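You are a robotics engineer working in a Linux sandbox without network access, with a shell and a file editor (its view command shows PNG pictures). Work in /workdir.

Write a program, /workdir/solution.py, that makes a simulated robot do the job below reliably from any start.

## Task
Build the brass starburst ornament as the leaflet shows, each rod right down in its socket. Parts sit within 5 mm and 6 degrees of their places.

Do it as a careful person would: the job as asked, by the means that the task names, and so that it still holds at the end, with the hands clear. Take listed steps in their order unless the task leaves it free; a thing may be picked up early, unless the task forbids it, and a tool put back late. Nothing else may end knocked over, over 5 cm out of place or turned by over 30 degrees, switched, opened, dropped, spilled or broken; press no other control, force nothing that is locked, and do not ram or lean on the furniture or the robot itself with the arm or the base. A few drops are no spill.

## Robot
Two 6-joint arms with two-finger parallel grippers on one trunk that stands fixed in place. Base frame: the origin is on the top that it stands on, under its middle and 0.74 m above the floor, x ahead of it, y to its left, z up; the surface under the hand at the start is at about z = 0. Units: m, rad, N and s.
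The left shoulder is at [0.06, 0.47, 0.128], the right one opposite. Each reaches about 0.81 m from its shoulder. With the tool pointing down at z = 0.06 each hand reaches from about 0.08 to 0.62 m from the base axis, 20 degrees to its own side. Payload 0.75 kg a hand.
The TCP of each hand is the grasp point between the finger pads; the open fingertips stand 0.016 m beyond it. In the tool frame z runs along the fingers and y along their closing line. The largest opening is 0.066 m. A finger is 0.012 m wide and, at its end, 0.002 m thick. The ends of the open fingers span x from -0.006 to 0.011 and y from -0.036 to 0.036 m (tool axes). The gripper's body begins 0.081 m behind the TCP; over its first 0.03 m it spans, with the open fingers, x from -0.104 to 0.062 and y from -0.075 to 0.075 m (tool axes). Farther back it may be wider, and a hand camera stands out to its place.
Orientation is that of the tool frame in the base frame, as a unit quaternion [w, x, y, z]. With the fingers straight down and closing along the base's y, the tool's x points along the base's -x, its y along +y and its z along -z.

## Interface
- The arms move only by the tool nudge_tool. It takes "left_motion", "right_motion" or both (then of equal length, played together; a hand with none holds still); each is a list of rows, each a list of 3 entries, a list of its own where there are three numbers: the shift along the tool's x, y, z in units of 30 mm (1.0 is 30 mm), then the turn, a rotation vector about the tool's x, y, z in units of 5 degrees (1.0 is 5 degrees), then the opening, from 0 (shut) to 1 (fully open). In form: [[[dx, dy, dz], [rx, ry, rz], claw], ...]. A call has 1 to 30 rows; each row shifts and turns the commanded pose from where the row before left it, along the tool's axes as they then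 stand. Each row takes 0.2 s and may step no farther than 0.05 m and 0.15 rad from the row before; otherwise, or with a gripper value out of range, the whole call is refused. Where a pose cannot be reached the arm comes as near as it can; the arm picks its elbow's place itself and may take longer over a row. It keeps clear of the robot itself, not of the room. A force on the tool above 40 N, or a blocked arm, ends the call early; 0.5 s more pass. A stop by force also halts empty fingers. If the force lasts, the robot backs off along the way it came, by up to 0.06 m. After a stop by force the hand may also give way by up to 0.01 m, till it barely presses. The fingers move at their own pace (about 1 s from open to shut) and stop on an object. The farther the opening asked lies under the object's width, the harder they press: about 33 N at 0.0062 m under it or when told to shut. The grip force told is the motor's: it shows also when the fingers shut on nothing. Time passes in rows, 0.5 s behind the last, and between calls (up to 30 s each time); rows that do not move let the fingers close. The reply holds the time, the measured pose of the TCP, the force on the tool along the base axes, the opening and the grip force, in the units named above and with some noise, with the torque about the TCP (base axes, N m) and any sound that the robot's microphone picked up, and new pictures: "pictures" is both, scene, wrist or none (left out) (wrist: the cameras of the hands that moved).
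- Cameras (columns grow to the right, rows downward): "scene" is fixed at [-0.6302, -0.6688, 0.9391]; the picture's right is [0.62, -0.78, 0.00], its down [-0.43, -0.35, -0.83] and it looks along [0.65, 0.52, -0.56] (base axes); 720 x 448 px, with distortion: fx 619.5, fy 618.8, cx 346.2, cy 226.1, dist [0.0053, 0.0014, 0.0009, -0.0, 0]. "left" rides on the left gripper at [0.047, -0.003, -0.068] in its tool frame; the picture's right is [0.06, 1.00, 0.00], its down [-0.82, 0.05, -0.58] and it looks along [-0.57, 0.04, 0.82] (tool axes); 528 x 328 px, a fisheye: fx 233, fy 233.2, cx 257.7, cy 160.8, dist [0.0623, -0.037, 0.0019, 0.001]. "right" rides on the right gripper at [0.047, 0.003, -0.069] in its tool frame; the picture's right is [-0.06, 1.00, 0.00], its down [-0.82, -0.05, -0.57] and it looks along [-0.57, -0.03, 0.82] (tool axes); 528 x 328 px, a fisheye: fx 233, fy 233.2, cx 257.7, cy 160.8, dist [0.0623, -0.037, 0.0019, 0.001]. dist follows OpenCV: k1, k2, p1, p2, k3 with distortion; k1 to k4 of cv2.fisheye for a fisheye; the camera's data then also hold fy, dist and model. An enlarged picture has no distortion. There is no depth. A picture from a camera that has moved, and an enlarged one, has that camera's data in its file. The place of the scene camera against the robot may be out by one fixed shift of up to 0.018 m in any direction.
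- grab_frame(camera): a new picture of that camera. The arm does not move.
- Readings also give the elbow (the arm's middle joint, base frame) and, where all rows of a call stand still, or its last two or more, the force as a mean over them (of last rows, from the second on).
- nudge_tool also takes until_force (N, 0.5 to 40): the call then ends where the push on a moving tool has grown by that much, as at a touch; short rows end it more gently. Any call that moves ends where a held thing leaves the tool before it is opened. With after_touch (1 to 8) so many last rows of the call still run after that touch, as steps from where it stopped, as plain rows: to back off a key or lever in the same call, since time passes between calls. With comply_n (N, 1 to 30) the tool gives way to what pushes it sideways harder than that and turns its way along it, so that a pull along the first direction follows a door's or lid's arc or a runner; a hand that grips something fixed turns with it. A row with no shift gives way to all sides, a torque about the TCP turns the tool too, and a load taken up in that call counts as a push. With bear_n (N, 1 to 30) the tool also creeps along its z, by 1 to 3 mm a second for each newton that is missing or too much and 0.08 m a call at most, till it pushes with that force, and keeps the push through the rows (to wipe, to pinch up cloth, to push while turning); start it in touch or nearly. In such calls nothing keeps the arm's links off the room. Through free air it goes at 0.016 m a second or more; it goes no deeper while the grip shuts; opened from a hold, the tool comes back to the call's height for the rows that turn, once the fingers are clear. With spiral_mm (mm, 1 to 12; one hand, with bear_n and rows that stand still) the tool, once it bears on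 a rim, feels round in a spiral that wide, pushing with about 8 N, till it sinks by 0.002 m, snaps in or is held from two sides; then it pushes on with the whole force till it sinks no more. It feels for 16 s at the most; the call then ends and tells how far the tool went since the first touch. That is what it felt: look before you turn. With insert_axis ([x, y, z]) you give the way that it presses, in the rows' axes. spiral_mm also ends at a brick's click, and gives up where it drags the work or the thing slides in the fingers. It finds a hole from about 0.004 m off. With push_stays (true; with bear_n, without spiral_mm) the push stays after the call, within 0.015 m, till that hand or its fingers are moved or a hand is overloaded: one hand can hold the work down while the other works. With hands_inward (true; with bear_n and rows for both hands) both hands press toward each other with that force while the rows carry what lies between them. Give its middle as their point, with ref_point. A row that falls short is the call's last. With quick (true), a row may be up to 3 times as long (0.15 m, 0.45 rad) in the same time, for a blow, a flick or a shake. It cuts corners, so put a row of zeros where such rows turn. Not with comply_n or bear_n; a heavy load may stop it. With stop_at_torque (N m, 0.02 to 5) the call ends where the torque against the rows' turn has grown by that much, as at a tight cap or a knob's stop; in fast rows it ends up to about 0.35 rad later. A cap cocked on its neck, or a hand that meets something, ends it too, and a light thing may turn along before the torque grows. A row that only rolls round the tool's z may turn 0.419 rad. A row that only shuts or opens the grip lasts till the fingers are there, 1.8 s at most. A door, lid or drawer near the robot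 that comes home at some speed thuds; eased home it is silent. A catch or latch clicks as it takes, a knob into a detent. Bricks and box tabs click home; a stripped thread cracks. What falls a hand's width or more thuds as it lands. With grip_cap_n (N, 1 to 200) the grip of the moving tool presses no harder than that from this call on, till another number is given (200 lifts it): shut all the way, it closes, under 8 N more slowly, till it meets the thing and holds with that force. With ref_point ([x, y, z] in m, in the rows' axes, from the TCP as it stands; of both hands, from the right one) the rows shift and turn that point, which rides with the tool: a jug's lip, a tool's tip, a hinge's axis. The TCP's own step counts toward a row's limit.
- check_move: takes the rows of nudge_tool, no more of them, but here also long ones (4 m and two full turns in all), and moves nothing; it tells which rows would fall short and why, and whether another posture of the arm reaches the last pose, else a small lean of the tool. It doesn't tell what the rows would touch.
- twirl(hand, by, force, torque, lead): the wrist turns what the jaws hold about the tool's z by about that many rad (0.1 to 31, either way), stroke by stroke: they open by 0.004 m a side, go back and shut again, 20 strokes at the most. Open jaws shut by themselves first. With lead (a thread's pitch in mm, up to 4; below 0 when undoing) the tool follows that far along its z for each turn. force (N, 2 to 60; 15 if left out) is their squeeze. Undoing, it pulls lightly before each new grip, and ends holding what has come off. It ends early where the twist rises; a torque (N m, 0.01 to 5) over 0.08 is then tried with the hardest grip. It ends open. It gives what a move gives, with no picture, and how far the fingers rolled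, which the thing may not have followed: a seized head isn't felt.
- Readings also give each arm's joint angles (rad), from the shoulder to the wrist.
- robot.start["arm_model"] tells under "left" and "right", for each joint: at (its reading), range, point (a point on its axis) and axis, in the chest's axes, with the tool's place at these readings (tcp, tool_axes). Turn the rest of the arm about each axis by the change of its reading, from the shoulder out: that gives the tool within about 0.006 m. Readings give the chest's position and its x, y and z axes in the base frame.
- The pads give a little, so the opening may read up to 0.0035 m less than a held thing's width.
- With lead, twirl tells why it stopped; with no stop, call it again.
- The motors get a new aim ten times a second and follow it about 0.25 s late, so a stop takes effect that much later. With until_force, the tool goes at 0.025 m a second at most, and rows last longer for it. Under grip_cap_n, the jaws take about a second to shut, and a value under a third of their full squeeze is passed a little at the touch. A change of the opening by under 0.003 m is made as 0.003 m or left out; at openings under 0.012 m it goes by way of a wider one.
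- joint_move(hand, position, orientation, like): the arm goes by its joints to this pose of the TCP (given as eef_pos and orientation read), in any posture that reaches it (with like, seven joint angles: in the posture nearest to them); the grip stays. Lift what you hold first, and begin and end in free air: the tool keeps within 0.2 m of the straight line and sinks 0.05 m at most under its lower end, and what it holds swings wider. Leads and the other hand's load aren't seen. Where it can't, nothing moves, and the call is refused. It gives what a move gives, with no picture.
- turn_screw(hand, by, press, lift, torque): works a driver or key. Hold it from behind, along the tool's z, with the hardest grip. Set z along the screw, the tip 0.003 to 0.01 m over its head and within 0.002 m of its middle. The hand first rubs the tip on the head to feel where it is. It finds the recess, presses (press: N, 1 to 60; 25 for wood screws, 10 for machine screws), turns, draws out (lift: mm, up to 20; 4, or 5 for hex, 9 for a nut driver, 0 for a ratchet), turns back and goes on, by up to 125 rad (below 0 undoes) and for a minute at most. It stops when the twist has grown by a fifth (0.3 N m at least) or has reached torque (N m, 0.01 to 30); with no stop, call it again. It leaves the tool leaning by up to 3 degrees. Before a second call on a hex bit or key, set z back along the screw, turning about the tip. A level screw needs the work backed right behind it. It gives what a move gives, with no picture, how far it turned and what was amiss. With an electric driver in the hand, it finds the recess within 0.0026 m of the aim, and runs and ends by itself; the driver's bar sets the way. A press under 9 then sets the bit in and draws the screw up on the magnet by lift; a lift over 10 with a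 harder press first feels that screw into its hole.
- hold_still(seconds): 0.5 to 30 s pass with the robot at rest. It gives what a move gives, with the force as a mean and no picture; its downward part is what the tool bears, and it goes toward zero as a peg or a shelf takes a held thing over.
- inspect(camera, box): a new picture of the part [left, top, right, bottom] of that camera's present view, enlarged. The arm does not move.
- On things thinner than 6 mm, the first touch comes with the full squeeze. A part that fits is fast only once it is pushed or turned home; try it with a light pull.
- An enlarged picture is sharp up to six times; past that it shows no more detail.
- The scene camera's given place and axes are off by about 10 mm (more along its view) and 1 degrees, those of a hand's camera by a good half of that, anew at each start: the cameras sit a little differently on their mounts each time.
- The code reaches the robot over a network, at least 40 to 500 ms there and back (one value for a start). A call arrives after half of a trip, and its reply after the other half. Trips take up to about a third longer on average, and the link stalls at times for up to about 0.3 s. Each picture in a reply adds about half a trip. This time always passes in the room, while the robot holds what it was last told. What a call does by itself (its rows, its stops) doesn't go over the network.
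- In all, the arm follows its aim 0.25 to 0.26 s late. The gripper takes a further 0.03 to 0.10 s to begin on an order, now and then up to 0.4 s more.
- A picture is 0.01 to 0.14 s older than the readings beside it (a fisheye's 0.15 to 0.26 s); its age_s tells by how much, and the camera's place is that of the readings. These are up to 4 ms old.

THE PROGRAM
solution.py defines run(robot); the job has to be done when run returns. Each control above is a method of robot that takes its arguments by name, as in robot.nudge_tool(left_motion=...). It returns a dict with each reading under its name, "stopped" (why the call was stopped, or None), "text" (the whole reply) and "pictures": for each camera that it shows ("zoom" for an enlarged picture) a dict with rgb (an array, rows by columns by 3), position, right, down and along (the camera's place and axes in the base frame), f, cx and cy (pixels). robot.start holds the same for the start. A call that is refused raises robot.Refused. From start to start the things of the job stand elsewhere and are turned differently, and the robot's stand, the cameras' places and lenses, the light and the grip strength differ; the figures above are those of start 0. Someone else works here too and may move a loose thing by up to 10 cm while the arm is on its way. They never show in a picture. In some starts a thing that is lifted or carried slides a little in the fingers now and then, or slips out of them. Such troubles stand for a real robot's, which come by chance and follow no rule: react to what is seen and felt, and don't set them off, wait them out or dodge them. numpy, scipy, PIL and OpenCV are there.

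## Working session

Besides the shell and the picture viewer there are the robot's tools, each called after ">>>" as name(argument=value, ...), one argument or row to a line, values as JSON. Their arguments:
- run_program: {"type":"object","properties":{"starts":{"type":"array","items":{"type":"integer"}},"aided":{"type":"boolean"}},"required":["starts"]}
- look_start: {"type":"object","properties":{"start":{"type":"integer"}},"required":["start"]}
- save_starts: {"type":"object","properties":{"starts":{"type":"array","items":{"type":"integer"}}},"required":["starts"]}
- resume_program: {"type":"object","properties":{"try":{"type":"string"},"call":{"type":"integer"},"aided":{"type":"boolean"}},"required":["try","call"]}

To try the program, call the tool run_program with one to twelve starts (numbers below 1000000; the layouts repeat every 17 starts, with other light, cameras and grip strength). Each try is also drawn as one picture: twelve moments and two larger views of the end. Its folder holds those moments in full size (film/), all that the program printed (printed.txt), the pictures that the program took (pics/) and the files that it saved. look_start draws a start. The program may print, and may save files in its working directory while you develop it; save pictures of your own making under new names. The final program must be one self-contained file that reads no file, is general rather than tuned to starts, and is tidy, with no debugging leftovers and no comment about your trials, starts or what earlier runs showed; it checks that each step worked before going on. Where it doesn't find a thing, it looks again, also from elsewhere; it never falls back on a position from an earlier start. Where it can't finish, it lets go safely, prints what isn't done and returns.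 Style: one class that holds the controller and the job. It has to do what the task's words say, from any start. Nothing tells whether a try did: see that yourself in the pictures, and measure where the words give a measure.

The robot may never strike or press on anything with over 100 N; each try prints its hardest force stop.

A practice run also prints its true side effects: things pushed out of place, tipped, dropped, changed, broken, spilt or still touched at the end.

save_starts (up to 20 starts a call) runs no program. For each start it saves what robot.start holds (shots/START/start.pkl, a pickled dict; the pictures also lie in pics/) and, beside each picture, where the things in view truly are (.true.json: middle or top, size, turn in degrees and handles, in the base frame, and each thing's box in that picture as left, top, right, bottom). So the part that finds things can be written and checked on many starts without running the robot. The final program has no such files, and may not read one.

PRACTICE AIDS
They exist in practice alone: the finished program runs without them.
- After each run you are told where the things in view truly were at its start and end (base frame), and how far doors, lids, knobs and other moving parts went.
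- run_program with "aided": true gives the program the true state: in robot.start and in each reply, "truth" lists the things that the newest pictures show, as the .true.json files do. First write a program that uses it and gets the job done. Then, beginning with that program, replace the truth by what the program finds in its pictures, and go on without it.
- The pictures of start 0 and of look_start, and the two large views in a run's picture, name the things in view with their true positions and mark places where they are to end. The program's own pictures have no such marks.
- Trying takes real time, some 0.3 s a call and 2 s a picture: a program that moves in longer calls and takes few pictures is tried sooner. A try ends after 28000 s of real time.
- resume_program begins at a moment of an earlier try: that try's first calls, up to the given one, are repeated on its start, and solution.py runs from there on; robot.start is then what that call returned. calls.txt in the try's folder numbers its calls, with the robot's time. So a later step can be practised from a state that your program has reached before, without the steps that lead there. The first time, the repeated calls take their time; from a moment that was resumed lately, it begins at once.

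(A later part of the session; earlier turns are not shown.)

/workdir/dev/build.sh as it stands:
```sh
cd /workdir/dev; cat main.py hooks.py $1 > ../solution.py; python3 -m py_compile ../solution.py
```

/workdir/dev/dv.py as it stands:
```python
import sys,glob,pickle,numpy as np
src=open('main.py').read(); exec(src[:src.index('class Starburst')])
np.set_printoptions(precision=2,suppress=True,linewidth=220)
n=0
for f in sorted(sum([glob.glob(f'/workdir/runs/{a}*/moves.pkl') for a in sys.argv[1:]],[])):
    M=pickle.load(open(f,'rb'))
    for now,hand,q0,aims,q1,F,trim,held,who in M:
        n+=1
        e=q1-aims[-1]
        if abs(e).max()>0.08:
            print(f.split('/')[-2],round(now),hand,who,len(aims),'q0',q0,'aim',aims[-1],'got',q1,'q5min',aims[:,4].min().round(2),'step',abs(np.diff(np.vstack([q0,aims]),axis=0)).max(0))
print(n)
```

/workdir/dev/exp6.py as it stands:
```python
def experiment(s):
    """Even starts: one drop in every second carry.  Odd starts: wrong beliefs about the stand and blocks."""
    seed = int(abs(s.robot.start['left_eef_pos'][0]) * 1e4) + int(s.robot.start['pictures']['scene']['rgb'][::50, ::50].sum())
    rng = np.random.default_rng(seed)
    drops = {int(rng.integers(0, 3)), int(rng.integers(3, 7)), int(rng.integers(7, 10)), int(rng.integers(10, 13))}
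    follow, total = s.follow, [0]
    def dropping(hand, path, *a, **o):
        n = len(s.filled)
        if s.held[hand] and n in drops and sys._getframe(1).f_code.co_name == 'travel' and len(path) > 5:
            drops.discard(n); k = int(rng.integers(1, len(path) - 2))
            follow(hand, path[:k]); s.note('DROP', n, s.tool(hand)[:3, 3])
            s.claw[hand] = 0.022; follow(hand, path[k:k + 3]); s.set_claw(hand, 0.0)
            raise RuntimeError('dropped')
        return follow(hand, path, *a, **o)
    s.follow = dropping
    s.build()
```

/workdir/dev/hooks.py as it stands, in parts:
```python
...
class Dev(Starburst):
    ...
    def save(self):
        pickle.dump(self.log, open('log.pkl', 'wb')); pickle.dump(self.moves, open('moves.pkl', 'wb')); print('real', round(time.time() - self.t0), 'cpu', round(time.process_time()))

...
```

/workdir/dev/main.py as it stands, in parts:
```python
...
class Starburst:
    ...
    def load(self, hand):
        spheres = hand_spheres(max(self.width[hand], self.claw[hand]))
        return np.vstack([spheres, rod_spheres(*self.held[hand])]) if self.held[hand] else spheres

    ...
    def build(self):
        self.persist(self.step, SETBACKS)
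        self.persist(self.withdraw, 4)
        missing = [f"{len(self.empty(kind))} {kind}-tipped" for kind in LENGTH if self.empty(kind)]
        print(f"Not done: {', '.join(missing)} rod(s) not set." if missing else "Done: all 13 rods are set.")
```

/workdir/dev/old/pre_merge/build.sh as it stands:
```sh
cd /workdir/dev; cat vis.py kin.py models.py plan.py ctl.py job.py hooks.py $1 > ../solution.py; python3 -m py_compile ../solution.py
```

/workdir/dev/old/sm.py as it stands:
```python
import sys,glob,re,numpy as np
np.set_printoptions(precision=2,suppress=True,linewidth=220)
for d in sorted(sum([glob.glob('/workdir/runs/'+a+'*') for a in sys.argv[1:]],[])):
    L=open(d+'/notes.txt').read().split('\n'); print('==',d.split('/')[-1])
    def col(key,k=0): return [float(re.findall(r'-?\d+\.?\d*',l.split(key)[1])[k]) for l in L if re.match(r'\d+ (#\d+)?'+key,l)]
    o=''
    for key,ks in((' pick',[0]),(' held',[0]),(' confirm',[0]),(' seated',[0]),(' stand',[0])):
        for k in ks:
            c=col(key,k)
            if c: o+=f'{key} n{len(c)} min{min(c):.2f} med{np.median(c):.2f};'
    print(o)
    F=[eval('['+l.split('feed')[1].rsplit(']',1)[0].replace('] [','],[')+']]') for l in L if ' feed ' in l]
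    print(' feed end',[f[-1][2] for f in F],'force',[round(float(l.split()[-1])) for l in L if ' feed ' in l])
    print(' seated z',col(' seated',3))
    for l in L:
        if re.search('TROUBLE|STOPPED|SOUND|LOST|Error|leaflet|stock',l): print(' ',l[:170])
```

```bash
cd /workdir/dev; cat exp5.py | cut -c1-200 | head -40; python3 - <<'E'
import pickle,json,base64,numpy as np
L=pickle.load(open('/workdir/runs/026_start112/log.pkl','rb')); e=[x for x in L if x['n']==261][0]
snap={k:v for k,v in e.items() if k not in('n','words','pic','items')}
pics={h:json.load(open(f'/workdir/runs/026_start112/pics/000_{h}.json')) for h in ('left','right')}
open('exp10.py','w').write(f'''
import base64
SNAP=pickle.loads(base64.b64decode({base64.b64encode(pickle.dumps(snap))!r})); PICS={pics!r}
def experiment(s):
    s.__dict__.update(SNAP); s.build()
def run(robot):
    class R:
        start=dict(robot.start, pictures={{h: dict(p, rgb=np.zeros((328,528,3),np.uint8)) for h,p in PICS.items()}})
        def __getattr__(_,k): return getattr(robot,k)
    job=Dev(R())
    try: experiment(job)
    except Exception: print(traceback.format_exc(),file=job.file,flush=True); print(traceback.format_exc()[-300:])
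    job.save()
''')
print(snap['fallen'],snap['reviewed'],snap['filled'],[(r.kind,r.rest) for r in snap['stock']])
E
sh build.sh exp10.py
```

```text
def run(robot):
    import glob
    RUN, N, LIMIT = open('/workdir/dev/resume.txt').read().split()
    d = glob.glob('/workdir/runs/' + RUN + '*')[0]
    e = [e for e in pickle.load(open(d + '/log.pkl', 'rb')) if e['n'] == int(N)][0]
    class Old: start = pickle.load(open('/workdir/shots/%d/start.pkl' % (int(d.split('start')[1]) % 17), 'rb'))
    s = Dev(Old); s.robot = robot
    s.__dict__.update({k: v for k, v in e.items() if k not in ('n', 'words', 'pic', 'items')})
    s.read(robot.hold_still(seconds=0.5))
    step, n0 = s.step, len(s.filled)
    s.step = lambda: len(s.filled) < n0 + int(LIMIT) and step()
    try: s.build()
    except Exception: print(traceback.format_exc(), file=s.file, flush=True); print(traceback.format_exc()[-300:])
    s.save()
[0.22547651 0.24607087 0.14243836] True {0, 1, 2, 3, 4, 5, 6, 8, 10, 11, 12} [('white', 'left')]
```

>>> resume_program(
  try="026_start112",
  call=815,
)

```text
start 112: the program ran to its end; ended at 2093 s after 245 calls; force stops 0; side effects: none; picture: runs/029_start112/film.png
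truly, at the start (base frame, m): starburst stand middle [0.257, 0.084, 0.076], turned 76.0 degrees; long gold-tipped rod middle [0.396, 0.367, 0.083], turned -88.0 degrees; black-tipped rod middle [0.334, 0.421, 0.071], turned -88.0 degrees; black-tipped rod middle [0.338, 0.309, 0.071], turned -88.0 degrees; black-tipped rod middle [0.4, 0.255, 0.071], turned -88.0 degrees; black-tipped rod middle [0.32, -0.29, 0.071], turned -102.0 degrees; black-tipped rod middle [0.39, -0.248, 0.071], turned -102.0 degrees; black-tipped rod middle [0.367, -0.357, 0.071], turned -102.0 degrees; short white-tipped rod middle [0.336, 0.365, 0.058], turned -88.0 degrees; short white-tipped rod middle [0.394, 0.423, 0.058], turned -88.0 degrees; short white-tipped rod middle [0.398, 0.311, 0.058], turned -88.0 degrees; short white-tipped rod middle [0.332, -0.235, 0.058], turned -102.0 degrees; short white-tipped rod middle [0.297, -0.4, 0.058], turned -102.0 degrees; short white-tipped rod middle [0.379, -0.302, 0.058], turned -102.0 degrees; oak rod block middle [0.367, 0.338, 0.02], turned -88.0 degrees; oak rod block middle [0.344, -0.324, 0.02], turned -102.0 degrees
truly, at the end (base frame, m): starburst stand middle [0.257, 0.084, 0.076], turned 76.0 degrees; long gold-tipped rod middle [0.258, 0.082, 0.204], turned -117.0 degrees; black-tipped rod middle [0.228, 0.112, 0.182], turned -13.0 degrees; black-tipped rod middle [0.295, 0.096, 0.182], turned -58.0 degrees; black-tipped rod middle [0.266, 0.123, 0.182], turned 75.0 degrees; black-tipped rod middle [0.218, 0.073, 0.182], turned -59.0 degrees; black-tipped rod middle [0.246, 0.046, 0.182], turned -68.0 degrees; black-tipped rod middle [0.286, 0.057, 0.182], turned -85.0 degrees; short white-tipped rod middle [0.24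, 0.142, 0.149], turned 131.0 degrees; short white-tipped rod middle [0.199, 0.1, 0.149], turned 80.0 degrees; short white-tipped rod middle [0.298, 0.127, 0.149], turned -64.0 degrees; short white-tipped rod middle [0.314, 0.07, 0.149], turned 82.0 degrees; short white-tipped rod middle [0.215, 0.042, 0.149], turned 95.0 degrees; short white-tipped rod middle [0.273, 0.027, 0.149], turned -124.0 degrees; oak rod block middle [0.344, -0.324, 0.02], turned -102.0 degrees; oak rod block middle [0.367, 0.338, 0.02], turned -88.0 degrees
Setback: a fallen rod had to be moved into the open first
Done: all 13 rods are set.
real 358 cpu 44
```

```bash
cd /workdir/dev; python3 sm.py 029 | cut -c1-200; python3 dv.py 029 | tail -3; sh build.sh exp6.py
```

```text
== 029_start112
 pick n6 min0.82 med0.94; held n4 min0.48 med0.52; confirm n2 min0.70 med0.74; stand n10 min0.66 med0.76; inserts 2 feeds 2 / 2
 end z [-22.1, -22.4] F [5, 5] off max 0.59
 release min score 0.83 lift [-1, 1]
  1842  LAY left [-103.76 -103.76] [0.07 0.24 0.01] [ 1.    0.   -0.04] [0.06 0.06 0.06] 0.0338 0.13
  1866  TROUBLE a fallen rod had to be moved into the open first
  1890  REVIEW [0, 1, 2, 3, 4, 5, 6, 8, 10, 11, 12] [] [[1.0, -1.0], [-1.0, -2.0, -4.0], [0.0, -3.0, -0.0], [-1.0, 1.0, -1.0], [4.0, -0.0, -3.0], [-1.0, -1.0, -1.0], [-1.0, -3.0], [], [1.0, 2.0, 1.0],
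  2083  REVIEW [0, 1, 2, 3, 4, 5, 6, 7, 8, 9, 10, 11, 12] [] [[-1.0, 1.0], [1.0, 0.0, 0.0], [-0.0, -2.0, -0.0], [-0.0, -4.0, -1.0], [0.0, -2.0], [0.0, -2.0, 3.0], [1.0, -0.0, -2.0], [2.0, -0.0], [2.0,
  [] []
89
```

>>> run_program(
  starts=[201,202,203,204,205,206,207,208,209,210],
)

```text
start 201: the program ran to its end; ended at 1758 s after 1316 calls; force stops 0; side effects: none; picture: runs/030_start201/film.png
truly, at the start (base frame, m): starburst stand middle [0.268, -0.011, 0.076], turned -111.0 degrees; long gold-tipped rod middle [0.323, 0.36, 0.083], turned -95.0 degrees; black-tipped rod middle [0.269, 0.422, 0.071], turned -95.0 degrees; black-tipped rod middle [0.258, 0.31, 0.071], turned -95.0 degrees; black-tipped rod middle [0.313, 0.249, 0.071], turned -95.0 degrees; black-tipped rod middle [0.284, -0.285, 0.071], turned -86.0 degrees; black-tipped rod middle [0.34, -0.225, 0.071], turned -86.0 degrees; black-tipped rod middle [0.347, -0.337, 0.071], turned -86.0 degrees; short white-tipped rod middle [0.264, 0.366, 0.058], turned -95.0 degrees; short white-tipped rod middle [0.328, 0.416, 0.058], turned -95.0 degrees; short white-tipped rod middle [0.318, 0.305, 0.058], turned -95.0 degrees; short white-tipped rod middle [0.28, -0.229, 0.058], turned -86.0 degrees; short white-tipped rod middle [0.291, -0.397, 0.058], turned -86.0 degrees; short white-tipped rod middle [0.343, -0.281, 0.058], turned -86.0 degrees; oak rod block middle [0.316, -0.311, 0.02], turned -86.0 degrees; oak rod block middle [0.291, 0.335, 0.02], turned -95.0 degrees
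truly, at the end (base frame, m): starburst stand middle [0.268, -0.011, 0.076], turned -111.0 degrees; long gold-tipped rod middle [0.266, -0.012, 0.204], turned 92.0 degrees; black-tipped rod middle [0.283, 0.026, 0.182], turned -71.0 degrees; black-tipped rod middle [0.308, -0.005, 0.182], turned -16.0 degrees; black-tipped rod middle [0.242, 0.02, 0.182], turned -174.0 degrees; black-tipped rod middle [0.292, -0.042, 0.182], turned -75.0 degrees; black-tipped rod middle [0.254, -0.048, 0.182], turned -56.0 degrees; black-tipped rod middle [0.228, -0.017, 0.182], turned -4.0 degrees; short white-tipped rod middle [0.259, 0.048, 0.149], turned -119.0 degrees; short white-tipped rod middle [0.212, 0.011, 0.149], turned 178.0 degrees; short white-tipped rod middle [0.314, 0.027, 0.149], turned -18.0 degrees; short white-tipped rod middle [0.277, -0.07, 0.149], turned -131.0 degrees; short white-tipped rod middle [0.323, -0.032, 0.149], turned -99.0 degrees; short white-tipped rod middle [0.221, -0.048, 0.149], turned 38.0 degrees; oak rod block middle [0.291, 0.335, 0.02], turned -95.0 degrees; oak rod block middle [0.315, -0.311, 0.02], turned -86.0 degrees
Setback: the rod slipped out of the fingers
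Setback: the rod slipped out of the fingers
Setback: a fallen rod had to be moved into the open first
Setback: the rod slipped out of the fingers
Setback: the rod slipped out of the fingers
Done: all 13 rods are set.
real 2292 cpu 172

start 202: the program ran to its end; ended at 2828 s after 2327 calls; force stops 7, the hardest at 62 N; side effects: none; picture: runs/030_start202/film.png
truly, at the start (base frame, m): starburst stand middle [0.302, 0.04, 0.076], turned 140.0 degrees; long gold-tipped rod middle [0.385, 0.321, 0.083], turned -91.0 degrees; black-tipped rod middle [0.326, 0.378, 0.071], turned -91.0 degrees; black-tipped rod middle [0.323, 0.266, 0.071], turned -91.0 degrees; black-tipped rod middle [0.382, 0.209, 0.071], turned -91.0 degrees; black-tipped rod middle [0.336, -0.348, 0.071], turned -96.0 degrees; black-tipped rod middle [0.401, -0.298, 0.071], turned -96.0 degrees; black-tipped rod middle [0.389, -0.41, 0.071], turned -96.0 degrees; short white-tipped rod middle [0.325, 0.322, 0.058], turned -91.0 degrees; short white-tipped rod middle [0.386, 0.377, 0.058], turned -91.0 degrees; short white-tipped rod middle [0.383, 0.265, 0.058], turned -91.0 degrees; short white-tipped rod middle [0.342, -0.292, 0.058], turned -96.0 degrees; short white-tipped rod middle [0.324, -0.459, 0.058], turned -96.0 degrees; short white-tipped rod middle [0.395, -0.354, 0.058], turned -96.0 degrees; oak rod block middle [0.354, 0.294, 0.02], turned -91.0 degrees; oak rod block middle [0.363, -0.379, 0.02], turned -96.0 degrees
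truly, at the end (base frame, m): starburst stand middle [0.302, 0.04, 0.076], turned 140.0 degrees; long gold-tipped rod middle [0.304, 0.042, 0.204], turned -116.0 degrees; black-tipped rod middle [0.27, 0.066, 0.182], turned 100.0 degrees; black-tipped rod middle [0.308, 0.08, 0.182], turned -109.0 degrees; black-tipped rod middle [0.339, 0.055, 0.182], turned -76.0 degrees; black-tipped rod middle [0.264, 0.027, 0.182], turned 143.0 degrees; black-tipped rod middle [0.294, 0.001, 0.182], turned -65.0 degrees; black-tipped rod middle [0.333, 0.015, 0.182], turned -81.0 degrees; short white-tipped rod middle [0.339, 0.086, 0.149], turned 135.0 degrees; short white-tipped rod middle [0.281, 0.096, 0.149], turned -118.0 degrees; short white-tipped rod middle [0.243, 0.05, 0.149], turned -153.0 degrees; short white-tipped rod middle [0.36, 0.03, 0.149], turned -56.0 degrees; short white-tipped rod middle [0.264, -0.006, 0.149], turned -2.0 degrees; short white-tipped rod middle [0.322, -0.016, 0.149], turned -115.0 degrees; oak rod block middle [0.354, 0.294, 0.02], turned -91.0 degrees; oak rod block middle [0.363, -0.379, 0.02], turned -96.0 degrees
Setback: the rod slipped out of the fingers
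Setback: the rod slipped out of the fingers
Setback: stopped in row 1 (right hand): the force on the tool passed its limit at 45 N (the readings are from after the stop); the commanded pose is now the measured one
Setback: a fallen rod had to be moved into the open first
Setback: the rod slipped out of the fingers
Setback: stopped in row 4 (right hand): the force on the tool passed its limit at 46 N (the readings are from after the stop); the commanded pose is now the measured one
Setback: stopped in row 1 (right hand): the force on the tool passed its limit at 49 N (the readings are from after the stop); the commanded pose is now the measured one
Setback: stopped in row 3 (right hand): the force on the tool passed its limit at 58 N (the readings are from after the stop); the commanded pose is now the measured one
Setback: stopped in row 4 (right hand): the force on the tool passed its limit at 62 N (the readings are from after the stop); the commanded pose is now the measured one
Setback: stopped in row 3 (right hand): the force on the tool passed its limit at 55 N (the readings are from after the stop); the commanded pose is now the measured one
Setback: a white-tipped rod is nowhere to be seen
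Setback: stopped in row 3 (right hand): the force on the tool passed its limit at 57 N (the readings are from after the stop); the commanded pose is now the measured one
Setback: a fallen rod had to be moved into the open first
Setback: the rod slipped out of the fingers
Setback: a fallen rod had to be moved into the open first
Done: all 13 rods are set.
real 3407 cpu 477

start 203: the program ran to its end; ended at 1783 s after 1573 calls; force stops 0; side effects: none; picture: runs/030_start203/film.png
truly, at the start (base frame, m): starburst stand middle [0.295, 0.102, 0.076], turned 170.0 degrees; long gold-tipped rod middle [0.331, 0.364, 0.083], turned -82.0 degrees; black-tipped rod middle [0.264, 0.411, 0.071], turned -82.0 degrees; black-tipped rod middle [0.279, 0.3, 0.071], turned -82.0 degrees; black-tipped rod middle [0.346, 0.253, 0.071], turned -82.0 degrees; black-tipped rod middle [0.237, -0.286, 0.071], turned -93.0 degrees; black-tipped rod middle [0.3, -0.233, 0.071], turned -93.0 degrees; black-tipped rod middle [0.294, -0.345, 0.071], turned -93.0 degrees; short white-tipped rod middle [0.272, 0.356, 0.058], turned -82.0 degrees; short white-tipped rod middle [0.324, 0.419, 0.058], turned -82.0 degrees; short white-tipped rod middle [0.339, 0.308, 0.058], turned -82.0 degrees; short white-tipped rod middle [0.24, -0.23, 0.058], turned -93.0 degrees; short white-tipped rod middle [0.231, -0.398, 0.058], turned -93.0 degrees; short white-tipped rod middle [0.297, -0.289, 0.058], turned -93.0 degrees; oak rod block middle [0.305, 0.332, 0.02], turned -82.0 degrees; oak rod block middle [0.265, -0.315, 0.02], turned -93.0 degrees
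truly, at the end (base frame, m): starburst stand middle [0.295, 0.102, 0.076], turned 170.0 degrees; long gold-tipped rod middle [0.298, 0.101, 0.204], turned -92.0 degrees; black-tipped rod middle [0.282, 0.14, 0.182], turned -127.0 degrees; black-tipped rod middle [0.334, 0.095, 0.182], turned 121.0 degrees; black-tipped rod middle [0.321, 0.133, 0.182], turned -47.0 degrees; black-tipped rod middle [0.269, 0.072, 0.182], turned -65.0 degrees; black-tipped rod middle [0.308, 0.064, 0.182], turned 29.0 degrees; black-tipped rod middle [0.256, 0.11, 0.182], turned 180.0 degrees; short white-tipped rod middle [0.351, 0.123, 0.149], turned 4.0 degrees; short white-tipped rod middle [0.306, 0.161, 0.149], turned -49.0 degrees; short white-tipped rod middle [0.239, 0.083, 0.149], turned -85.0 degrees; short white-tipped rod middle [0.284, 0.044, 0.149], turned -138.0 degrees; short white-tipped rod middle [0.34, 0.064, 0.149], turned -131.0 degrees; short white-tipped rod middle [0.249, 0.14, 0.149], turned -5.0 degrees; oak rod block middle [0.265, -0.315, 0.02], turned -93.0 degrees; oak rod block middle [0.305, 0.332, 0.02], turned -82.0 degrees
Setback: the rod slipped out of the fingers
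Setback: a fallen rod had to be moved into the open first
Setback: the rod slipped out of the fingers
Setback: the rod is not where it was
Setback: the rod is not where it was
Setback: the rod is not where it was
Setback: the rod is not where it was
Setback: the rod is not where it was
Setback: the rod slipped out of the fingers
Setback: the rod slipped out of the fingers
Done: all 13 rods are set.
real 2477 cpu 259

start 204: the program ran to its end; ended at 2074 s after 1392 calls; force stops 0; side effects: none; picture: runs/030_start204/film.png
truly, at the start (base frame, m): starburst stand middle [0.221, 0.103, 0.076], turned -165.0 degrees; long gold-tipped rod middle [0.328, 0.365, 0.083], turned -107.0 degrees; black-tipped rod middle [0.287, 0.436, 0.071], turned -107.0 degrees; black-tipped rod middle [0.254, 0.329, 0.071], turned -107.0 degrees; black-tipped rod middle [0.295, 0.258, 0.071], turned -107.0 degrees; black-tipped rod middle [0.28, -0.298, 0.071], turned -90.0 degrees; black-tipped rod middle [0.34, -0.241, 0.071], turned -90.0 degrees; black-tipped rod middle [0.34, -0.353, 0.071], turned -90.0 degrees; short white-tipped rod middle [0.27, 0.383, 0.058], turned -107.0 degrees; short white-tipped rod middle [0.344, 0.419, 0.058], turned -107.0 degrees; short white-tipped rod middle [0.311, 0.312, 0.058], turned -107.0 degrees; short white-tipped rod middle [0.28, -0.242, 0.058], turned -90.0 degrees; short white-tipped rod middle [0.281, -0.41, 0.058], turned -90.0 degrees; short white-tipped rod middle [0.34, -0.297, 0.058], turned -90.0 degrees; oak rod block middle [0.291, 0.347, 0.02], turned -107.0 degrees; starburst leaflet middle [0.561, 0.399, 0.133], turned -92.0 degrees
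truly, at the end (base frame, m): starburst stand middle [0.221, 0.103, 0.076], turned -165.0 degrees; long gold-tipped rod middle [0.223, 0.102, 0.204], turned -138.0 degrees; black-tipped rod middle [0.232, 0.142, 0.182], turned 150.0 degrees; black-tipped rod middle [0.193, 0.132, 0.182], turned 126.0 degrees; black-tipped rod middle [0.26, 0.114, 0.182], turned -175.0 degrees; black-tipped rod middle [0.211, 0.064, 0.182], turned -80.0 degrees; black-tipped rod middle [0.183, 0.093, 0.182], turned -84.0 degrees; black-tipped rod middle [0.25, 0.075, 0.182], turned -61.0 degrees; short white-tipped rod middle [0.164, 0.119, 0.149], turned 112.0 degrees; short white-tipped rod middle [0.263, 0.146, 0.149], turned -49.0 degrees; short white-tipped rod middle [0.206, 0.161, 0.149], turned 91.0 degrees; short white-tipped rod middle [0.279, 0.087, 0.149], turned 83.0 degrees; short white-tipped rod middle [0.179, 0.061, 0.149], turned -8.0 degrees; short white-tipped rod middle [0.237, 0.046, 0.149], turned 92.0 degrees; oak rod block middle [0.291, 0.347, 0.02], turned -107.0 degrees; oak rod block middle [0.31, -0.326, 0.02], turned -90.0 degrees
Setback: the rod slipped out of the fingers
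Setback: a fallen rod had to be moved into the open first
Setback: the rod slipped out of the fingers
Setback: the rod slipped out of the fingers
Setback: the rod slipped out of the fingers
Setback: a fallen rod had to be moved into the open first
Done: all 13 rods are set.
real 2583 cpu 238

start 205: the program ran to its end; ended at 1702 s after 1378 calls; force stops 0; side effects: none; picture: runs/030_start205/film.png
truly, at the start (base frame, m): starburst stand middle [0.227, 0.057, 0.076], turned -147.0 degrees; long gold-tipped rod middle [0.394, 0.351, 0.083], turned -99.0 degrees; black-tipped rod middle [0.343, 0.415, 0.071], turned -99.0 degrees; black-tipped rod middle [0.326, 0.305, 0.071], turned -99.0 degrees; black-tipped rod middle [0.377, 0.24, 0.071], turned -99.0 degrees; black-tipped rod middle [0.314, -0.282, 0.071], turned -105.0 degrees; black-tipped rod middle [0.387, -0.244, 0.071], turned -105.0 degrees; black-tipped rod middle [0.357, -0.352, 0.071], turned -105.0 degrees; short white-tipped rod middle [0.335, 0.36, 0.058], turned -99.0 degrees; short white-tipped rod middle [0.403, 0.406, 0.058], turned -99.0 degrees; short white-tipped rod middle [0.385, 0.295, 0.058], turned -99.0 degrees; short white-tipped rod middle [0.329, -0.228, 0.058], turned -105.0 degrees; short white-tipped rod middle [0.285, -0.39, 0.058], turned -105.0 degrees; short white-tipped rod middle [0.372, -0.298, 0.058], turned -105.0 degrees; oak rod block middle [0.36, 0.328, 0.02], turned -99.0 degrees; oak rod block middle [0.336, -0.317, 0.02], turned -105.0 degrees
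truly, at the end (base frame, m): starburst stand middle [0.227, 0.057, 0.076], turned -147.0 degrees; long gold-tipped rod middle [0.227, 0.059, 0.204], turned -131.0 degrees; black-tipped rod middle [0.191, 0.075, 0.182], turned -126.0 degrees; black-tipped rod middle [0.261, 0.079, 0.182], turned -162.0 degrees; black-tipped rod middle [0.225, 0.097, 0.182], turned -177.0 degrees; black-tipped rod middle [0.194, 0.035, 0.182], turned -58.0 degrees; black-tipped rod middle [0.229, 0.017, 0.182], turned -76.0 degrees; black-tipped rod middle [0.263, 0.038, 0.182], turned -111.0 degrees; short white-tipped rod middle [0.195, 0.107, 0.149], turned -122.0 degrees; short white-tipped rod middle [0.254, 0.11, 0.149], turned -94.0 degrees; short white-tipped rod middle [0.287, 0.06, 0.149], turned -83.0 degrees; short white-tipped rod middle [0.26, 0.007, 0.149], turned -126.0 degrees; short white-tipped rod middle [0.168, 0.054, 0.149], turned 29.0 degrees; short white-tipped rod middle [0.201, 0.004, 0.149], turned -166.0 degrees; oak rod block middle [0.336, -0.317, 0.02], turned -105.0 degrees; oak rod block middle [0.36, 0.328, 0.02], turned -99.0 degrees
Setback: the rod slipped out of the fingers
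Setback: stopped in row 6 (left hand): the held thing left the tool; the commanded pose is now the measured one
Setback: stopped in row 9 (right hand): the held thing left the tool; the commanded pose is now the measured one
Setback: a fallen rod had to be moved into the open first
Setback: the rod slipped out of the fingers
Setback: the rod slipped out of the fingers
Done: all 13 rods are set.
real 2278 cpu 255

start 206: the program ran to its end; ended at 1474 s after 1254 calls; force stops 0; side effects: none; picture: runs/030_start206/film.png
truly, at the start (base frame, m): starburst stand middle [0.173, 0.061, 0.076], turned -97.0 degrees; long gold-tipped rod middle [0.267, 0.359, 0.083], turned -85.0 degrees; black-tipped rod middle [0.202, 0.409, 0.071], turned -85.0 degrees; black-tipped rod middle [0.278, 0.248, 0.071], turned -85.0 degrees; black-tipped rod middle [0.23, -0.314, 0.071], turned -102.0 degrees; black-tipped rod middle [0.3, -0.272, 0.071], turned -102.0 degrees; black-tipped rod middle [0.277, -0.382, 0.071], turned -102.0 degrees; short white-tipped rod middle [0.207, 0.354, 0.058], turned -85.0 degrees; short white-tipped rod middle [0.262, 0.415, 0.058], turned -85.0 degrees; short white-tipped rod middle [0.273, 0.304, 0.058], turned -85.0 degrees; short white-tipped rod middle [0.241, -0.26, 0.058], turned -102.0 degrees; short white-tipped rod middle [0.206, -0.424, 0.058], turned -102.0 degrees; short white-tipped rod middle [0.288, -0.327, 0.058], turned -102.0 degrees; starburst leaflet middle [0.477, 0.361, 0.133], turned -101.0 degrees; oak rod block middle [0.24, 0.329, 0.02], turned -85.0 degrees; oak rod block middle [0.253, -0.348, 0.02], turned -102.0 degrees
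truly, at the end (base frame, m): starburst stand middle [0.173, 0.061, 0.076], turned -97.0 degrees; long gold-tipped rod middle [0.173, 0.062, 0.204], turned -79.0 degrees; black-tipped rod middle [0.141, 0.085, 0.182], turned -37.0 degrees; black-tipped rod middle [0.209, 0.078, 0.182], turned 13.0 degrees; black-tipped rod middle [0.177, 0.101, 0.182], turned -74.0 degrees; black-tipped rod middle [0.169, 0.021, 0.182], turned -68.0 degrees; black-tipped rod middle [0.205, 0.037, 0.182], turned -60.0 degrees; black-tipped rod middle [0.136, 0.046, 0.182], turned -63.0 degrees; short white-tipped rod middle [0.149, 0.116, 0.149], turned 135.0 degrees; short white-tipped rod middle [0.114, 0.068, 0.149], turned -20.0 degrees; short white-tipped rod middle [0.209, 0.109, 0.149], turned -50.0 degrees; short white-tipped rod middle [0.138, 0.013, 0.149], turned -24.0 degrees; short white-tipped rod middle [0.232, 0.054, 0.149], turned -68.0 degrees; short white-tipped rod middle [0.197, 0.007, 0.149], turned -121.0 degrees; oak rod block middle [0.253, -0.348, 0.02], turned -102.0 degrees; oak rod block middle [0.24, 0.329, 0.02], turned -85.0 degrees
Setback: the rod slipped out of the fingers
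Setback: a fallen rod had to be moved into the open first
Setback: the rod slipped out of the fingers
Setback: the rod slipped out of the fingers
Setback: stopped in row 19 (left hand): the held thing left the tool; the commanded pose is now the measured one
Setback: the rod slipped out of the fingers
Done: all 13 rods are set.
real 1988 cpu 179

start 207: the program ran to its end; ended at 1643 s after 1444 calls; force stops 0; side effects: none; picture: runs/030_start207/film.png
truly, at the start (base frame, m): starburst stand middle [0.266, -0.022, 0.076], turned -132.0 degrees; long gold-tipped rod middle [0.32, 0.359, 0.083], turned -81.0 degrees; black-tipped rod middle [0.252, 0.404, 0.071], turned -81.0 degrees; black-tipped rod middle [0.27, 0.294, 0.071], turned -81.0 degrees; black-tipped rod middle [0.338, 0.248, 0.071], turned -81.0 degrees; black-tipped rod middle [0.274, -0.291, 0.071], turned -84.0 degrees; black-tipped rod middle [0.327, -0.229, 0.071], turned -84.0 degrees; black-tipped rod middle [0.34, -0.34, 0.071], turned -84.0 degrees; short white-tipped rod middle [0.261, 0.349, 0.058], turned -81.0 degrees; short white-tipped rod middle [0.311, 0.414, 0.058], turned -81.0 degrees; short white-tipped rod middle [0.329, 0.303, 0.058], turned -81.0 degrees; short white-tipped rod middle [0.268, -0.235, 0.058], turned -84.0 degrees; short white-tipped rod middle [0.286, -0.402, 0.058], turned -84.0 degrees; short white-tipped rod middle [0.334, -0.284, 0.058], turned -84.0 degrees; oak rod block middle [0.307, -0.316, 0.02], turned -84.0 degrees; oak rod block middle [0.295, 0.326, 0.02], turned -81.0 degrees
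truly, at the end (base frame, m): starburst stand middle [0.266, -0.022, 0.076], turned -132.0 degrees; long gold-tipped rod middle [0.268, -0.023, 0.204], turned 83.0 degrees; black-tipped rod middle [0.294, 0.007, 0.182], turned -158.0 degrees; black-tipped rod middle [0.227, -0.014, 0.182], turned -78.0 degrees; black-tipped rod middle [0.255, 0.016, 0.182], turned -63.0 degrees; black-tipped rod middle [0.24, -0.052, 0.182], turned -51.0 degrees; black-tipped rod middle [0.279, -0.06, 0.182], turned -77.0 degrees; black-tipped rod middle [0.306, -0.031, 0.182], turned 81.0 degrees; short white-tipped rod middle [0.21, -0.041, 0.149], turned -60.0 degrees; short white-tipped rod middle [0.222, 0.018, 0.149], turned 121.0 degrees; short white-tipped rod middle [0.279, 0.036, 0.149], turned -52.0 degrees; short white-tipped rod middle [0.323, -0.004, 0.149], turned 127.0 degrees; short white-tipped rod middle [0.254, -0.08, 0.149], turned -76.0 degrees; short white-tipped rod middle [0.31, -0.062, 0.149], turned 34.0 degrees; oak rod block middle [0.307, -0.316, 0.02], turned -84.0 degrees; oak rod block middle [0.295, 0.326, 0.02], turned -81.0 degrees
Setback: the rod slipped out of the fingers
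Setback: the rod slipped out of the fingers
Setback: the rod slipped out of the fingers
Setback: a fallen rod had to be moved into the open first
Setback: the rod slipped out of the fingers
Setback: a fallen rod had to be moved into the open first
Done: all 13 rods are set.
real 2180 cpu 200

start 208: the program ran to its end; ended at 2205 s after 1851 calls; force stops 0; side effects: none; picture: runs/030_start208/film.png
truly, at the start (base frame, m): starburst stand middle [0.28, 0.086, 0.076], turned 131.0 degrees; long gold-tipped rod middle [0.334, 0.368, 0.083], turned -81.0 degrees; black-tipped rod middle [0.266, 0.414, 0.071], turned -81.0 degrees; black-tipped rod middle [0.283, 0.303, 0.071], turned -81.0 degrees; black-tipped rod middle [0.351, 0.257, 0.071], turned -81.0 degrees; black-tipped rod middle [0.286, -0.304, 0.071], turned -103.0 degrees; black-tipped rod middle [0.357, -0.263, 0.071], turned -103.0 degrees; black-tipped rod middle [0.332, -0.372, 0.071], turned -103.0 degrees; short white-tipped rod middle [0.275, 0.359, 0.058], turned -81.0 degrees; short white-tipped rod middle [0.325, 0.423, 0.058], turned -81.0 degrees; short white-tipped rod middle [0.343, 0.313, 0.058], turned -81.0 degrees; short white-tipped rod middle [0.298, -0.25, 0.058], turned -103.0 degrees; short white-tipped rod middle [0.261, -0.413, 0.058], turned -103.0 degrees; short white-tipped rod middle [0.344, -0.317, 0.058], turned -103.0 degrees; oak rod block middle [0.309, 0.336, 0.02], turned -81.0 degrees; oak rod block middle [0.309, -0.338, 0.02], turned -103.0 degrees
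truly, at the end (base frame, m): starburst stand middle [0.203, 0.115, 0.076], turned 131.0 degrees; long gold-tipped rod middle [0.204, 0.116, 0.204], turned 179.0 degrees; black-tipped rod middle [0.242, 0.124, 0.182], turned -58.0 degrees; black-tipped rod middle [0.217, 0.153, 0.182], turned -99.0 degrees; black-tipped rod middle [0.176, 0.145, 0.182], turned -116.0 degrees; black-tipped rod middle [0.23, 0.085, 0.182], turned 8.0 degrees; black-tipped rod middle [0.189, 0.077, 0.182], turned -74.0 degrees; black-tipped rod middle [0.163, 0.108, 0.182], turned 47.0 degrees; short white-tipped rod middle [0.158, 0.077, 0.149], turned -90.0 degrees; short white-tipped rod middle [0.248, 0.154, 0.149], turned -86.0 degrees; short white-tipped rod middle [0.146, 0.134, 0.149], turned -163.0 degrees; short white-tipped rod middle [0.192, 0.174, 0.149], turned -108.0 degrees; short white-tipped rod middle [0.259, 0.095, 0.149], turned -106.0 degrees; short white-tipped rod middle [0.215, 0.057, 0.149], turned 26.0 degrees; oak rod block middle [0.308, -0.337, 0.02], turned -102.0 degrees; oak rod block middle [0.309, 0.336, 0.02], turned -81.0 degrees
Setback: the rod slipped out of the fingers
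Setback: a fallen rod had to be moved into the open first
Setback: the rod slipped out of the fingers
Setback: the rod slipped out of the fingers
Setback: the rod slipped out of the fingers
Done: all 13 rods are set.
real 2831 cpu 315

start 209: the program did not end by itself; ended at 1503 s after 1157 calls; force stops 0; side effects: sb white is still touched; picture: runs/030_start209/film.png
truly, at the start (base frame, m): starburst stand middle [0.267, -0.055, 0.076], turned 58.0 degrees; long gold-tipped rod middle [0.369, 0.312, 0.083], turned -95.0 degrees; black-tipped rod middle [0.315, 0.373, 0.071], turned -95.0 degrees; black-tipped rod middle [0.304, 0.262, 0.071], turned -95.0 degrees; black-tipped rod middle [0.359, 0.2, 0.071], turned -95.0 degrees; black-tipped rod middle [0.286, -0.364, 0.071], turned -90.0 degrees; black-tipped rod middle [0.346, -0.308, 0.071], turned -90.0 degrees; black-tipped rod middle [0.347, -0.42, 0.071], turned -90.0 degrees; short white-tipped rod middle [0.309, 0.318, 0.058], turned -95.0 degrees; short white-tipped rod middle [0.374, 0.368, 0.058], turned -95.0 degrees; short white-tipped rod middle [0.364, 0.256, 0.058], turned -95.0 degrees; short white-tipped rod middle [0.286, -0.308, 0.058], turned -90.0 degrees; short white-tipped rod middle [0.287, -0.476, 0.058], turned -90.0 degrees; short white-tipped rod middle [0.346, -0.364, 0.058], turned -90.0 degrees; oak rod block middle [0.337, 0.287, 0.02], turned -95.0 degrees; oak rod block middle [0.316, -0.392, 0.02], turned -90.0 degrees
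truly, at the end (base frame, m): starburst stand middle [0.267, -0.055, 0.076], turned 58.0 degrees; long gold-tipped rod middle [0.267, -0.057, 0.204], turned -9.0 degrees; black-tipped rod middle [0.248, -0.02, 0.182], turned -164.0 degrees; black-tipped rod middle [0.289, -0.021, 0.182], turned -143.0 degrees; black-tipped rod middle [0.227, -0.055, 0.182], turned -98.0 degrees; black-tipped rod middle [0.286, -0.091, 0.182], turned -21.0 degrees; black-tipped rod middle [0.246, -0.089, 0.182], turned -55.0 degrees; black-tipped rod middle [0.307, -0.057, 0.182], turned -109.0 degrees; short white-tipped rod middle [0.308, 0.317, 0.058], turned -96.0 degrees; short white-tipped rod middle [0.463, 0.209, 0.049], turned 92.0 degrees; short white-tipped rod middle [0.364, 0.256, 0.058], turned -95.0 degrees; short white-tipped rod middle [0.215, -0.083, 0.149], turned -10.0 degrees; short white-tipped rod middle [0.266, -0.115, 0.149], turned -142.0 degrees; short white-tipped rod middle [0.318, -0.086, 0.149], turned -112.0 degrees; oak rod block middle [0.336, 0.287, 0.02], turned -95.0 degrees; starburst leaflet middle [0.588, 0.321, 0.133], turned -77.0 degrees
Setback: the rod slipped out of the fingers
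Setback: a fallen rod had to be moved into the open first
Setback: the rod slipped out of the fingers
Setback: a fallen rod had to be moved into the open first
Setback: the rod slipped out of the fingers
Setback: a fallen rod had to be moved into the open first
Setback: the rod slipped out of the fingers

start 210: the program ran to its end; ended at 2397 s after 1772 calls; force stops 0; side effects: none; picture: runs/030_start210/film.png
truly, at the start (base frame, m): starburst stand middle [0.274, 0.08, 0.076], turned -159.0 degrees; long gold-tipped rod middle [0.323, 0.373, 0.083], turned -85.0 degrees; black-tipped rod middle [0.259, 0.425, 0.071], turned -85.0 degrees; black-tipped rod middle [0.267, 0.313, 0.071], turned -85.0 degrees; black-tipped rod middle [0.332, 0.262, 0.071], turned -85.0 degrees; black-tipped rod middle [0.252, -0.308, 0.071], turned -81.0 degrees; black-tipped rod middle [0.303, -0.243, 0.071], turned -81.0 degrees; black-tipped rod middle [0.321, -0.354, 0.071], turned -81.0 degrees; short white-tipped rod middle [0.263, 0.369, 0.058], turned -85.0 degrees; short white-tipped rod middle [0.318, 0.429, 0.058], turned -85.0 degrees; short white-tipped rod middle [0.327, 0.318, 0.058], turned -85.0 degrees; short white-tipped rod middle [0.243, -0.253, 0.058], turned -81.0 degrees; short white-tipped rod middle [0.271, -0.419, 0.058], turned -81.0 degrees; short white-tipped rod middle [0.312, -0.299, 0.058], turned -81.0 degrees; oak rod block middle [0.295, 0.343, 0.02], turned -85.0 degrees; oak rod block middle [0.287, -0.331, 0.02], turned -81.0 degrees
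truly, at the end (base frame, m): starburst stand middle [0.274, 0.08, 0.076], turned -159.0 degrees; long gold-tipped rod middle [0.275, 0.079, 0.204], turned -110.0 degrees; black-tipped rod middle [0.311, 0.095, 0.182], turned -75.0 degrees; black-tipped rod middle [0.242, 0.105, 0.182], turned -162.0 degrees; black-tipped rod middle [0.28, 0.12, 0.182], turned -78.0 degrees; black-tipped rod middle [0.268, 0.041, 0.182], turned -141.0 degrees; black-tipped rod middle [0.236, 0.066, 0.182], turned -93.0 degrees; black-tipped rod middle [0.305, 0.055, 0.182], turned -77.0 degrees; short white-tipped rod middle [0.252, 0.136, 0.149], turned 172.0 degrees; short white-tipped rod middle [0.215, 0.089, 0.149], turned -152.0 degrees; short white-tipped rod middle [0.311, 0.126, 0.149], turned -57.0 degrees; short white-tipped rod middle [0.333, 0.072, 0.149], turned 77.0 degrees; short white-tipped rod middle [0.237, 0.034, 0.149], turned -4.0 degrees; short white-tipped rod middle [0.296, 0.025, 0.149], turned -145.0 degrees; oak rod block middle [0.287, -0.331, 0.02], turned -81.0 degrees; oak rod block middle [0.295, 0.343, 0.02], turned -85.0 degrees
Setback: the rod slipped out of the fingers
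Setback: a fallen rod had to be moved into the open first
Setback: the rod slipped out of the fingers
Setback: a fallen rod had to be moved into the open first
Setback: the rod slipped out of the fingers
Setback: the rod slipped out of the fingers
Setback: a fallen rod had to be moved into the open first
Done: all 13 rods are set.
real 2864 cpu 298
```

```bash
cd /workdir; cp dev/clean_023.py solution.py; tail -5 runs/030_start209/printed.txt; tail -4 runs/030_start209/calls.txt; ls runs/030_start209 | grep -v jpg; tail -6 runs/030_start209/notes.txt | cut -c1-200; grep -c SHORT runs/030*/notes.txt; free -g | head -2; nproc; df -h /workdir | tail -1
```

```text
Setback: the rod slipped out of the fingers
Setback: a fallen rod had to be moved into the open first
Setback: the rod slipped out of the fingers
Setback: a fallen rod had to be moved into the open first
Setback: the rod slipped out of the fingers
1154 1498.4 s check_move
1155 1500.0 s nudge_tool
1156 1500.2 s check_move
1157 1503.0 s nudge_tool
calls.txt
film
film.png
notes.txt
pics
printed.txt
solution.py
1489  centred left [-1.44 -0.79 44.58] [  2.74 -10.21  -1.39  -6.94   8.45   9.61] [ 3.6 -2.3 -0.3]
1491 #230 pick 0.94 [-0.08  0.1  -0.13] [-0.06 -0.19 -2.9 ]
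1491  aside left [ 0.5  -0.98 17.69] [  2.74 -10.21  -1.39  -6.94   8.45   9.61] [ 0.4 -0.7  0. ]
1494  centred left [-0.23 -0.48 15.71] [ 3.12 -1.31 -0.62 -4.62  9.32  5.21] [-3.2  2.1  0.1]
1498  left [ 0.13  0.16 -0.03] [0.2 0.2 1. ]
1500  width 0.0134 [ 1.9 -0.6  4. ]
runs/030_start201/notes.txt:0
runs/030_start202/notes.txt:0
runs/030_start203/notes.txt:0
runs/030_start204/notes.txt:0
runs/030_start205/notes.txt:0
runs/030_start206/notes.txt:0
runs/030_start207/notes.txt:0
runs/030_start208/notes.txt:0
runs/030_start209/notes.txt:0
runs/030_start210/notes.txt:0
               total        used        free      shared  buff/cache   available
Mem:               3           0           3           0           0           3
2
/dev/vda        252G   15G   67G  19% /
```

```bash
cd /workdir; grep -n "DROP\|PICK.*table\|STOPPED\|LAY\|lying\|nowhere" runs/030_start202/notes.txt | cut -c1-150 | sed -n 6,60p
```

```text
105:361 #55 lying 0.63 [116.4    2.21   6.19 225.67  34.17   0.27]
109:381 #59 lying 0
111:389 #61 lying 0
120:422 #70 lying 0.45 [113.75   2.39   5.56 220.59  19.76 -30.22]
122:432 #72 lying 0.53 [111.94   2.79   0.02 221.88  31.77  -8.29]
124:447 #74 lying 0.51 [112.28   3.18   2.7  222.32  31.27  -7.2 ]
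126:456 #76 lying 0.53 [114.57   3.     4.93 224.08  34.57   2.57]
128:462 #78 lying 0.54 [114.97   3.06   3.84 224.51  34.59   1.99]
135:495 #85 lying 0.14 [226.46  37.4    2.56 120.92  12.35  37.63]
137:504 #87 lying 0.52 [116.08   2.65   6.75 224.92  36.48   4.31]
139:515 #89 lying 0.54 [115.6    2.39   5.69 224.82  34.83   1.76]
141:524 #91 lying 0.54 [115.78   2.5    4.77 225.02  35.04   3.  ]
143:531 #93 lying 0.56 [115.7    2.47   6.04 224.92  34.84   1.56]
145:539 #95 lying 0.12 [113.99   4.41   3.66 223.82  34.98   4.18]
147:545 #97 lying 0.43 [235.28  40.77   0.08 126.62   7.03   7.31]
149:557 #99 lying 0.4 [235.16  40.06  -0.23 126.18   7.75   8.52]
151:568 #101 lying 0.42 [235.22  38.89  -0.56 126.12   6.75   7.2 ]
153:577 #103 lying 0.42 [235.21  38.83  -0.61 126.12   6.62   7.09]
159:607 #109 lying 0
161:615 #111 lying 0.43 [116.28   5.12   6.41 225.68  36.75   1.31]
163:624 #113 lying 0.43 [116.31   5.52   6.24 225.94  35.95  -1.  ]
165:630 #115 lying 0.46 [115.01   4.63   2.79 223.01  23.97 -28.15]
167:643 #117 lying 0.5 [116.94   2.65   5.84 226.01  35.36   0.32]
168:643  PICK left black table [ 0.11 -0.    0.01] -76.0 0.0146 7.76 0.0424 0.0067 15 0.0025
289:881  DROP 6 [ 0.16 -0.03  0.38]
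306:926 #170 lying 0.39 [ 64.25 -25.34   8.85 177.83 -17.75   2.76]
308:933 #172 lying 0.66 [ 64.43 -25.5    9.23 177.22 -12.88  -1.5 ]
310:940 #174 lying 0.7 [ 70.18 -17.66  -4.08 182.87  -4.36 -14.96]
312:952 #176 lying 0.67 [ 62.59 -22.44   5.54 175.63 -12.38  -5.29]
314:965 #178 lying 0.7 [ 61.49 -21.91   1.59 174.08  -9.24 -11.04]
315:965  PICK right black table [ 0.05 -0.02  0.01] -104.0 0.0058 0.6 0.0629 0.0211 0 0.0003
323:995  STOPPED stopped in row 1 (right hand): the force on the tool passed its limit at 45 N (the readings are from after the stop); the commanded p
338:1043 #193 lying 0
340:1047 #195 lying 0.68 [ 62.52 -25.96   0.19 173.94 -13.14 -20.2 ]
342:1056 #197 lying 0.66 [ 63.69 -27.78   4.81 176.47 -16.71  -7.57]
344:1062 #199 lying 0.7 [ 64.17 -27.87   5.33 177.47 -18.86  -3.4 ]
346:1070 #201 lying 0.72 [ 61.39 -26.23   1.31 173.72 -12.36 -12.33]
347:1070  PICK right black table [ 0.05 -0.03  0.01] -104.0 0.0058 0.56 0.0638 0.022 0 0.0003
356:1103  LAY right [-104.27 -104.27] [ 0.21 -0.19  0.01] [-0.87  0.5  -0.04] [0.09 0.08 0.08] 0.0339 0.16
367:1158 #212 lying 0.45 [ 199.53 -178.15   -1.72  100.86 -121.19   -5.81]
369:1166 #214 lying 0.71 [ 200.22 -174.66   -4.77   97.72 -125.14    1.37]
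370:1166  PICK right black table [ 0.21 -0.18  0.01] -56.0 0.0146 0.74 0.0663 0.03 0 0.0002
442:1356  DROP 8 [ 0.35 -0.4   0.24]
457:1398 #249 lying 0
459:1405 #251 lying 0.45 [ 303.38 -378.96    8.99  287.09 -465.47   -4.13]
461:1416 #253 lying 0.81 [ 305.67 -379.78    9.76  288.56 -466.91    3.82]
462:1416  PICK right white table [ 0.31 -0.37  0.01] 78.0 0.0058 38.12 0.0289 -0.0027 210 0.004
469:1440  STOPPED stopped in row 4 (right hand): the force on the tool passed its limit at 46 N (the readings are from after the stop); the commanded 
480:1476 #264 lying 0
482:1482 #266 lying 0.52 [ 305.68 -379.9     8.16  288.46 -467.08    3.16]
484:1490 #268 lying 0.86 [ 305.8  -379.82    8.4   288.52 -466.97    3.18]
485:1490  PICK right white table [ 0.31 -0.37  0.01] 78.0 0.0058 38.37 0.029 -0.0027 210 0.004
492:1510  STOPPED stopped in row 1 (right hand): the force on the tool passed its limit at 49 N (the readings are from after the stop); the commanded 
503:1546 #279 lying 0
505:1552 #281 lying 0.59 [ 306.22 -379.89    9.28  288.64 -466.99    4.15]
```

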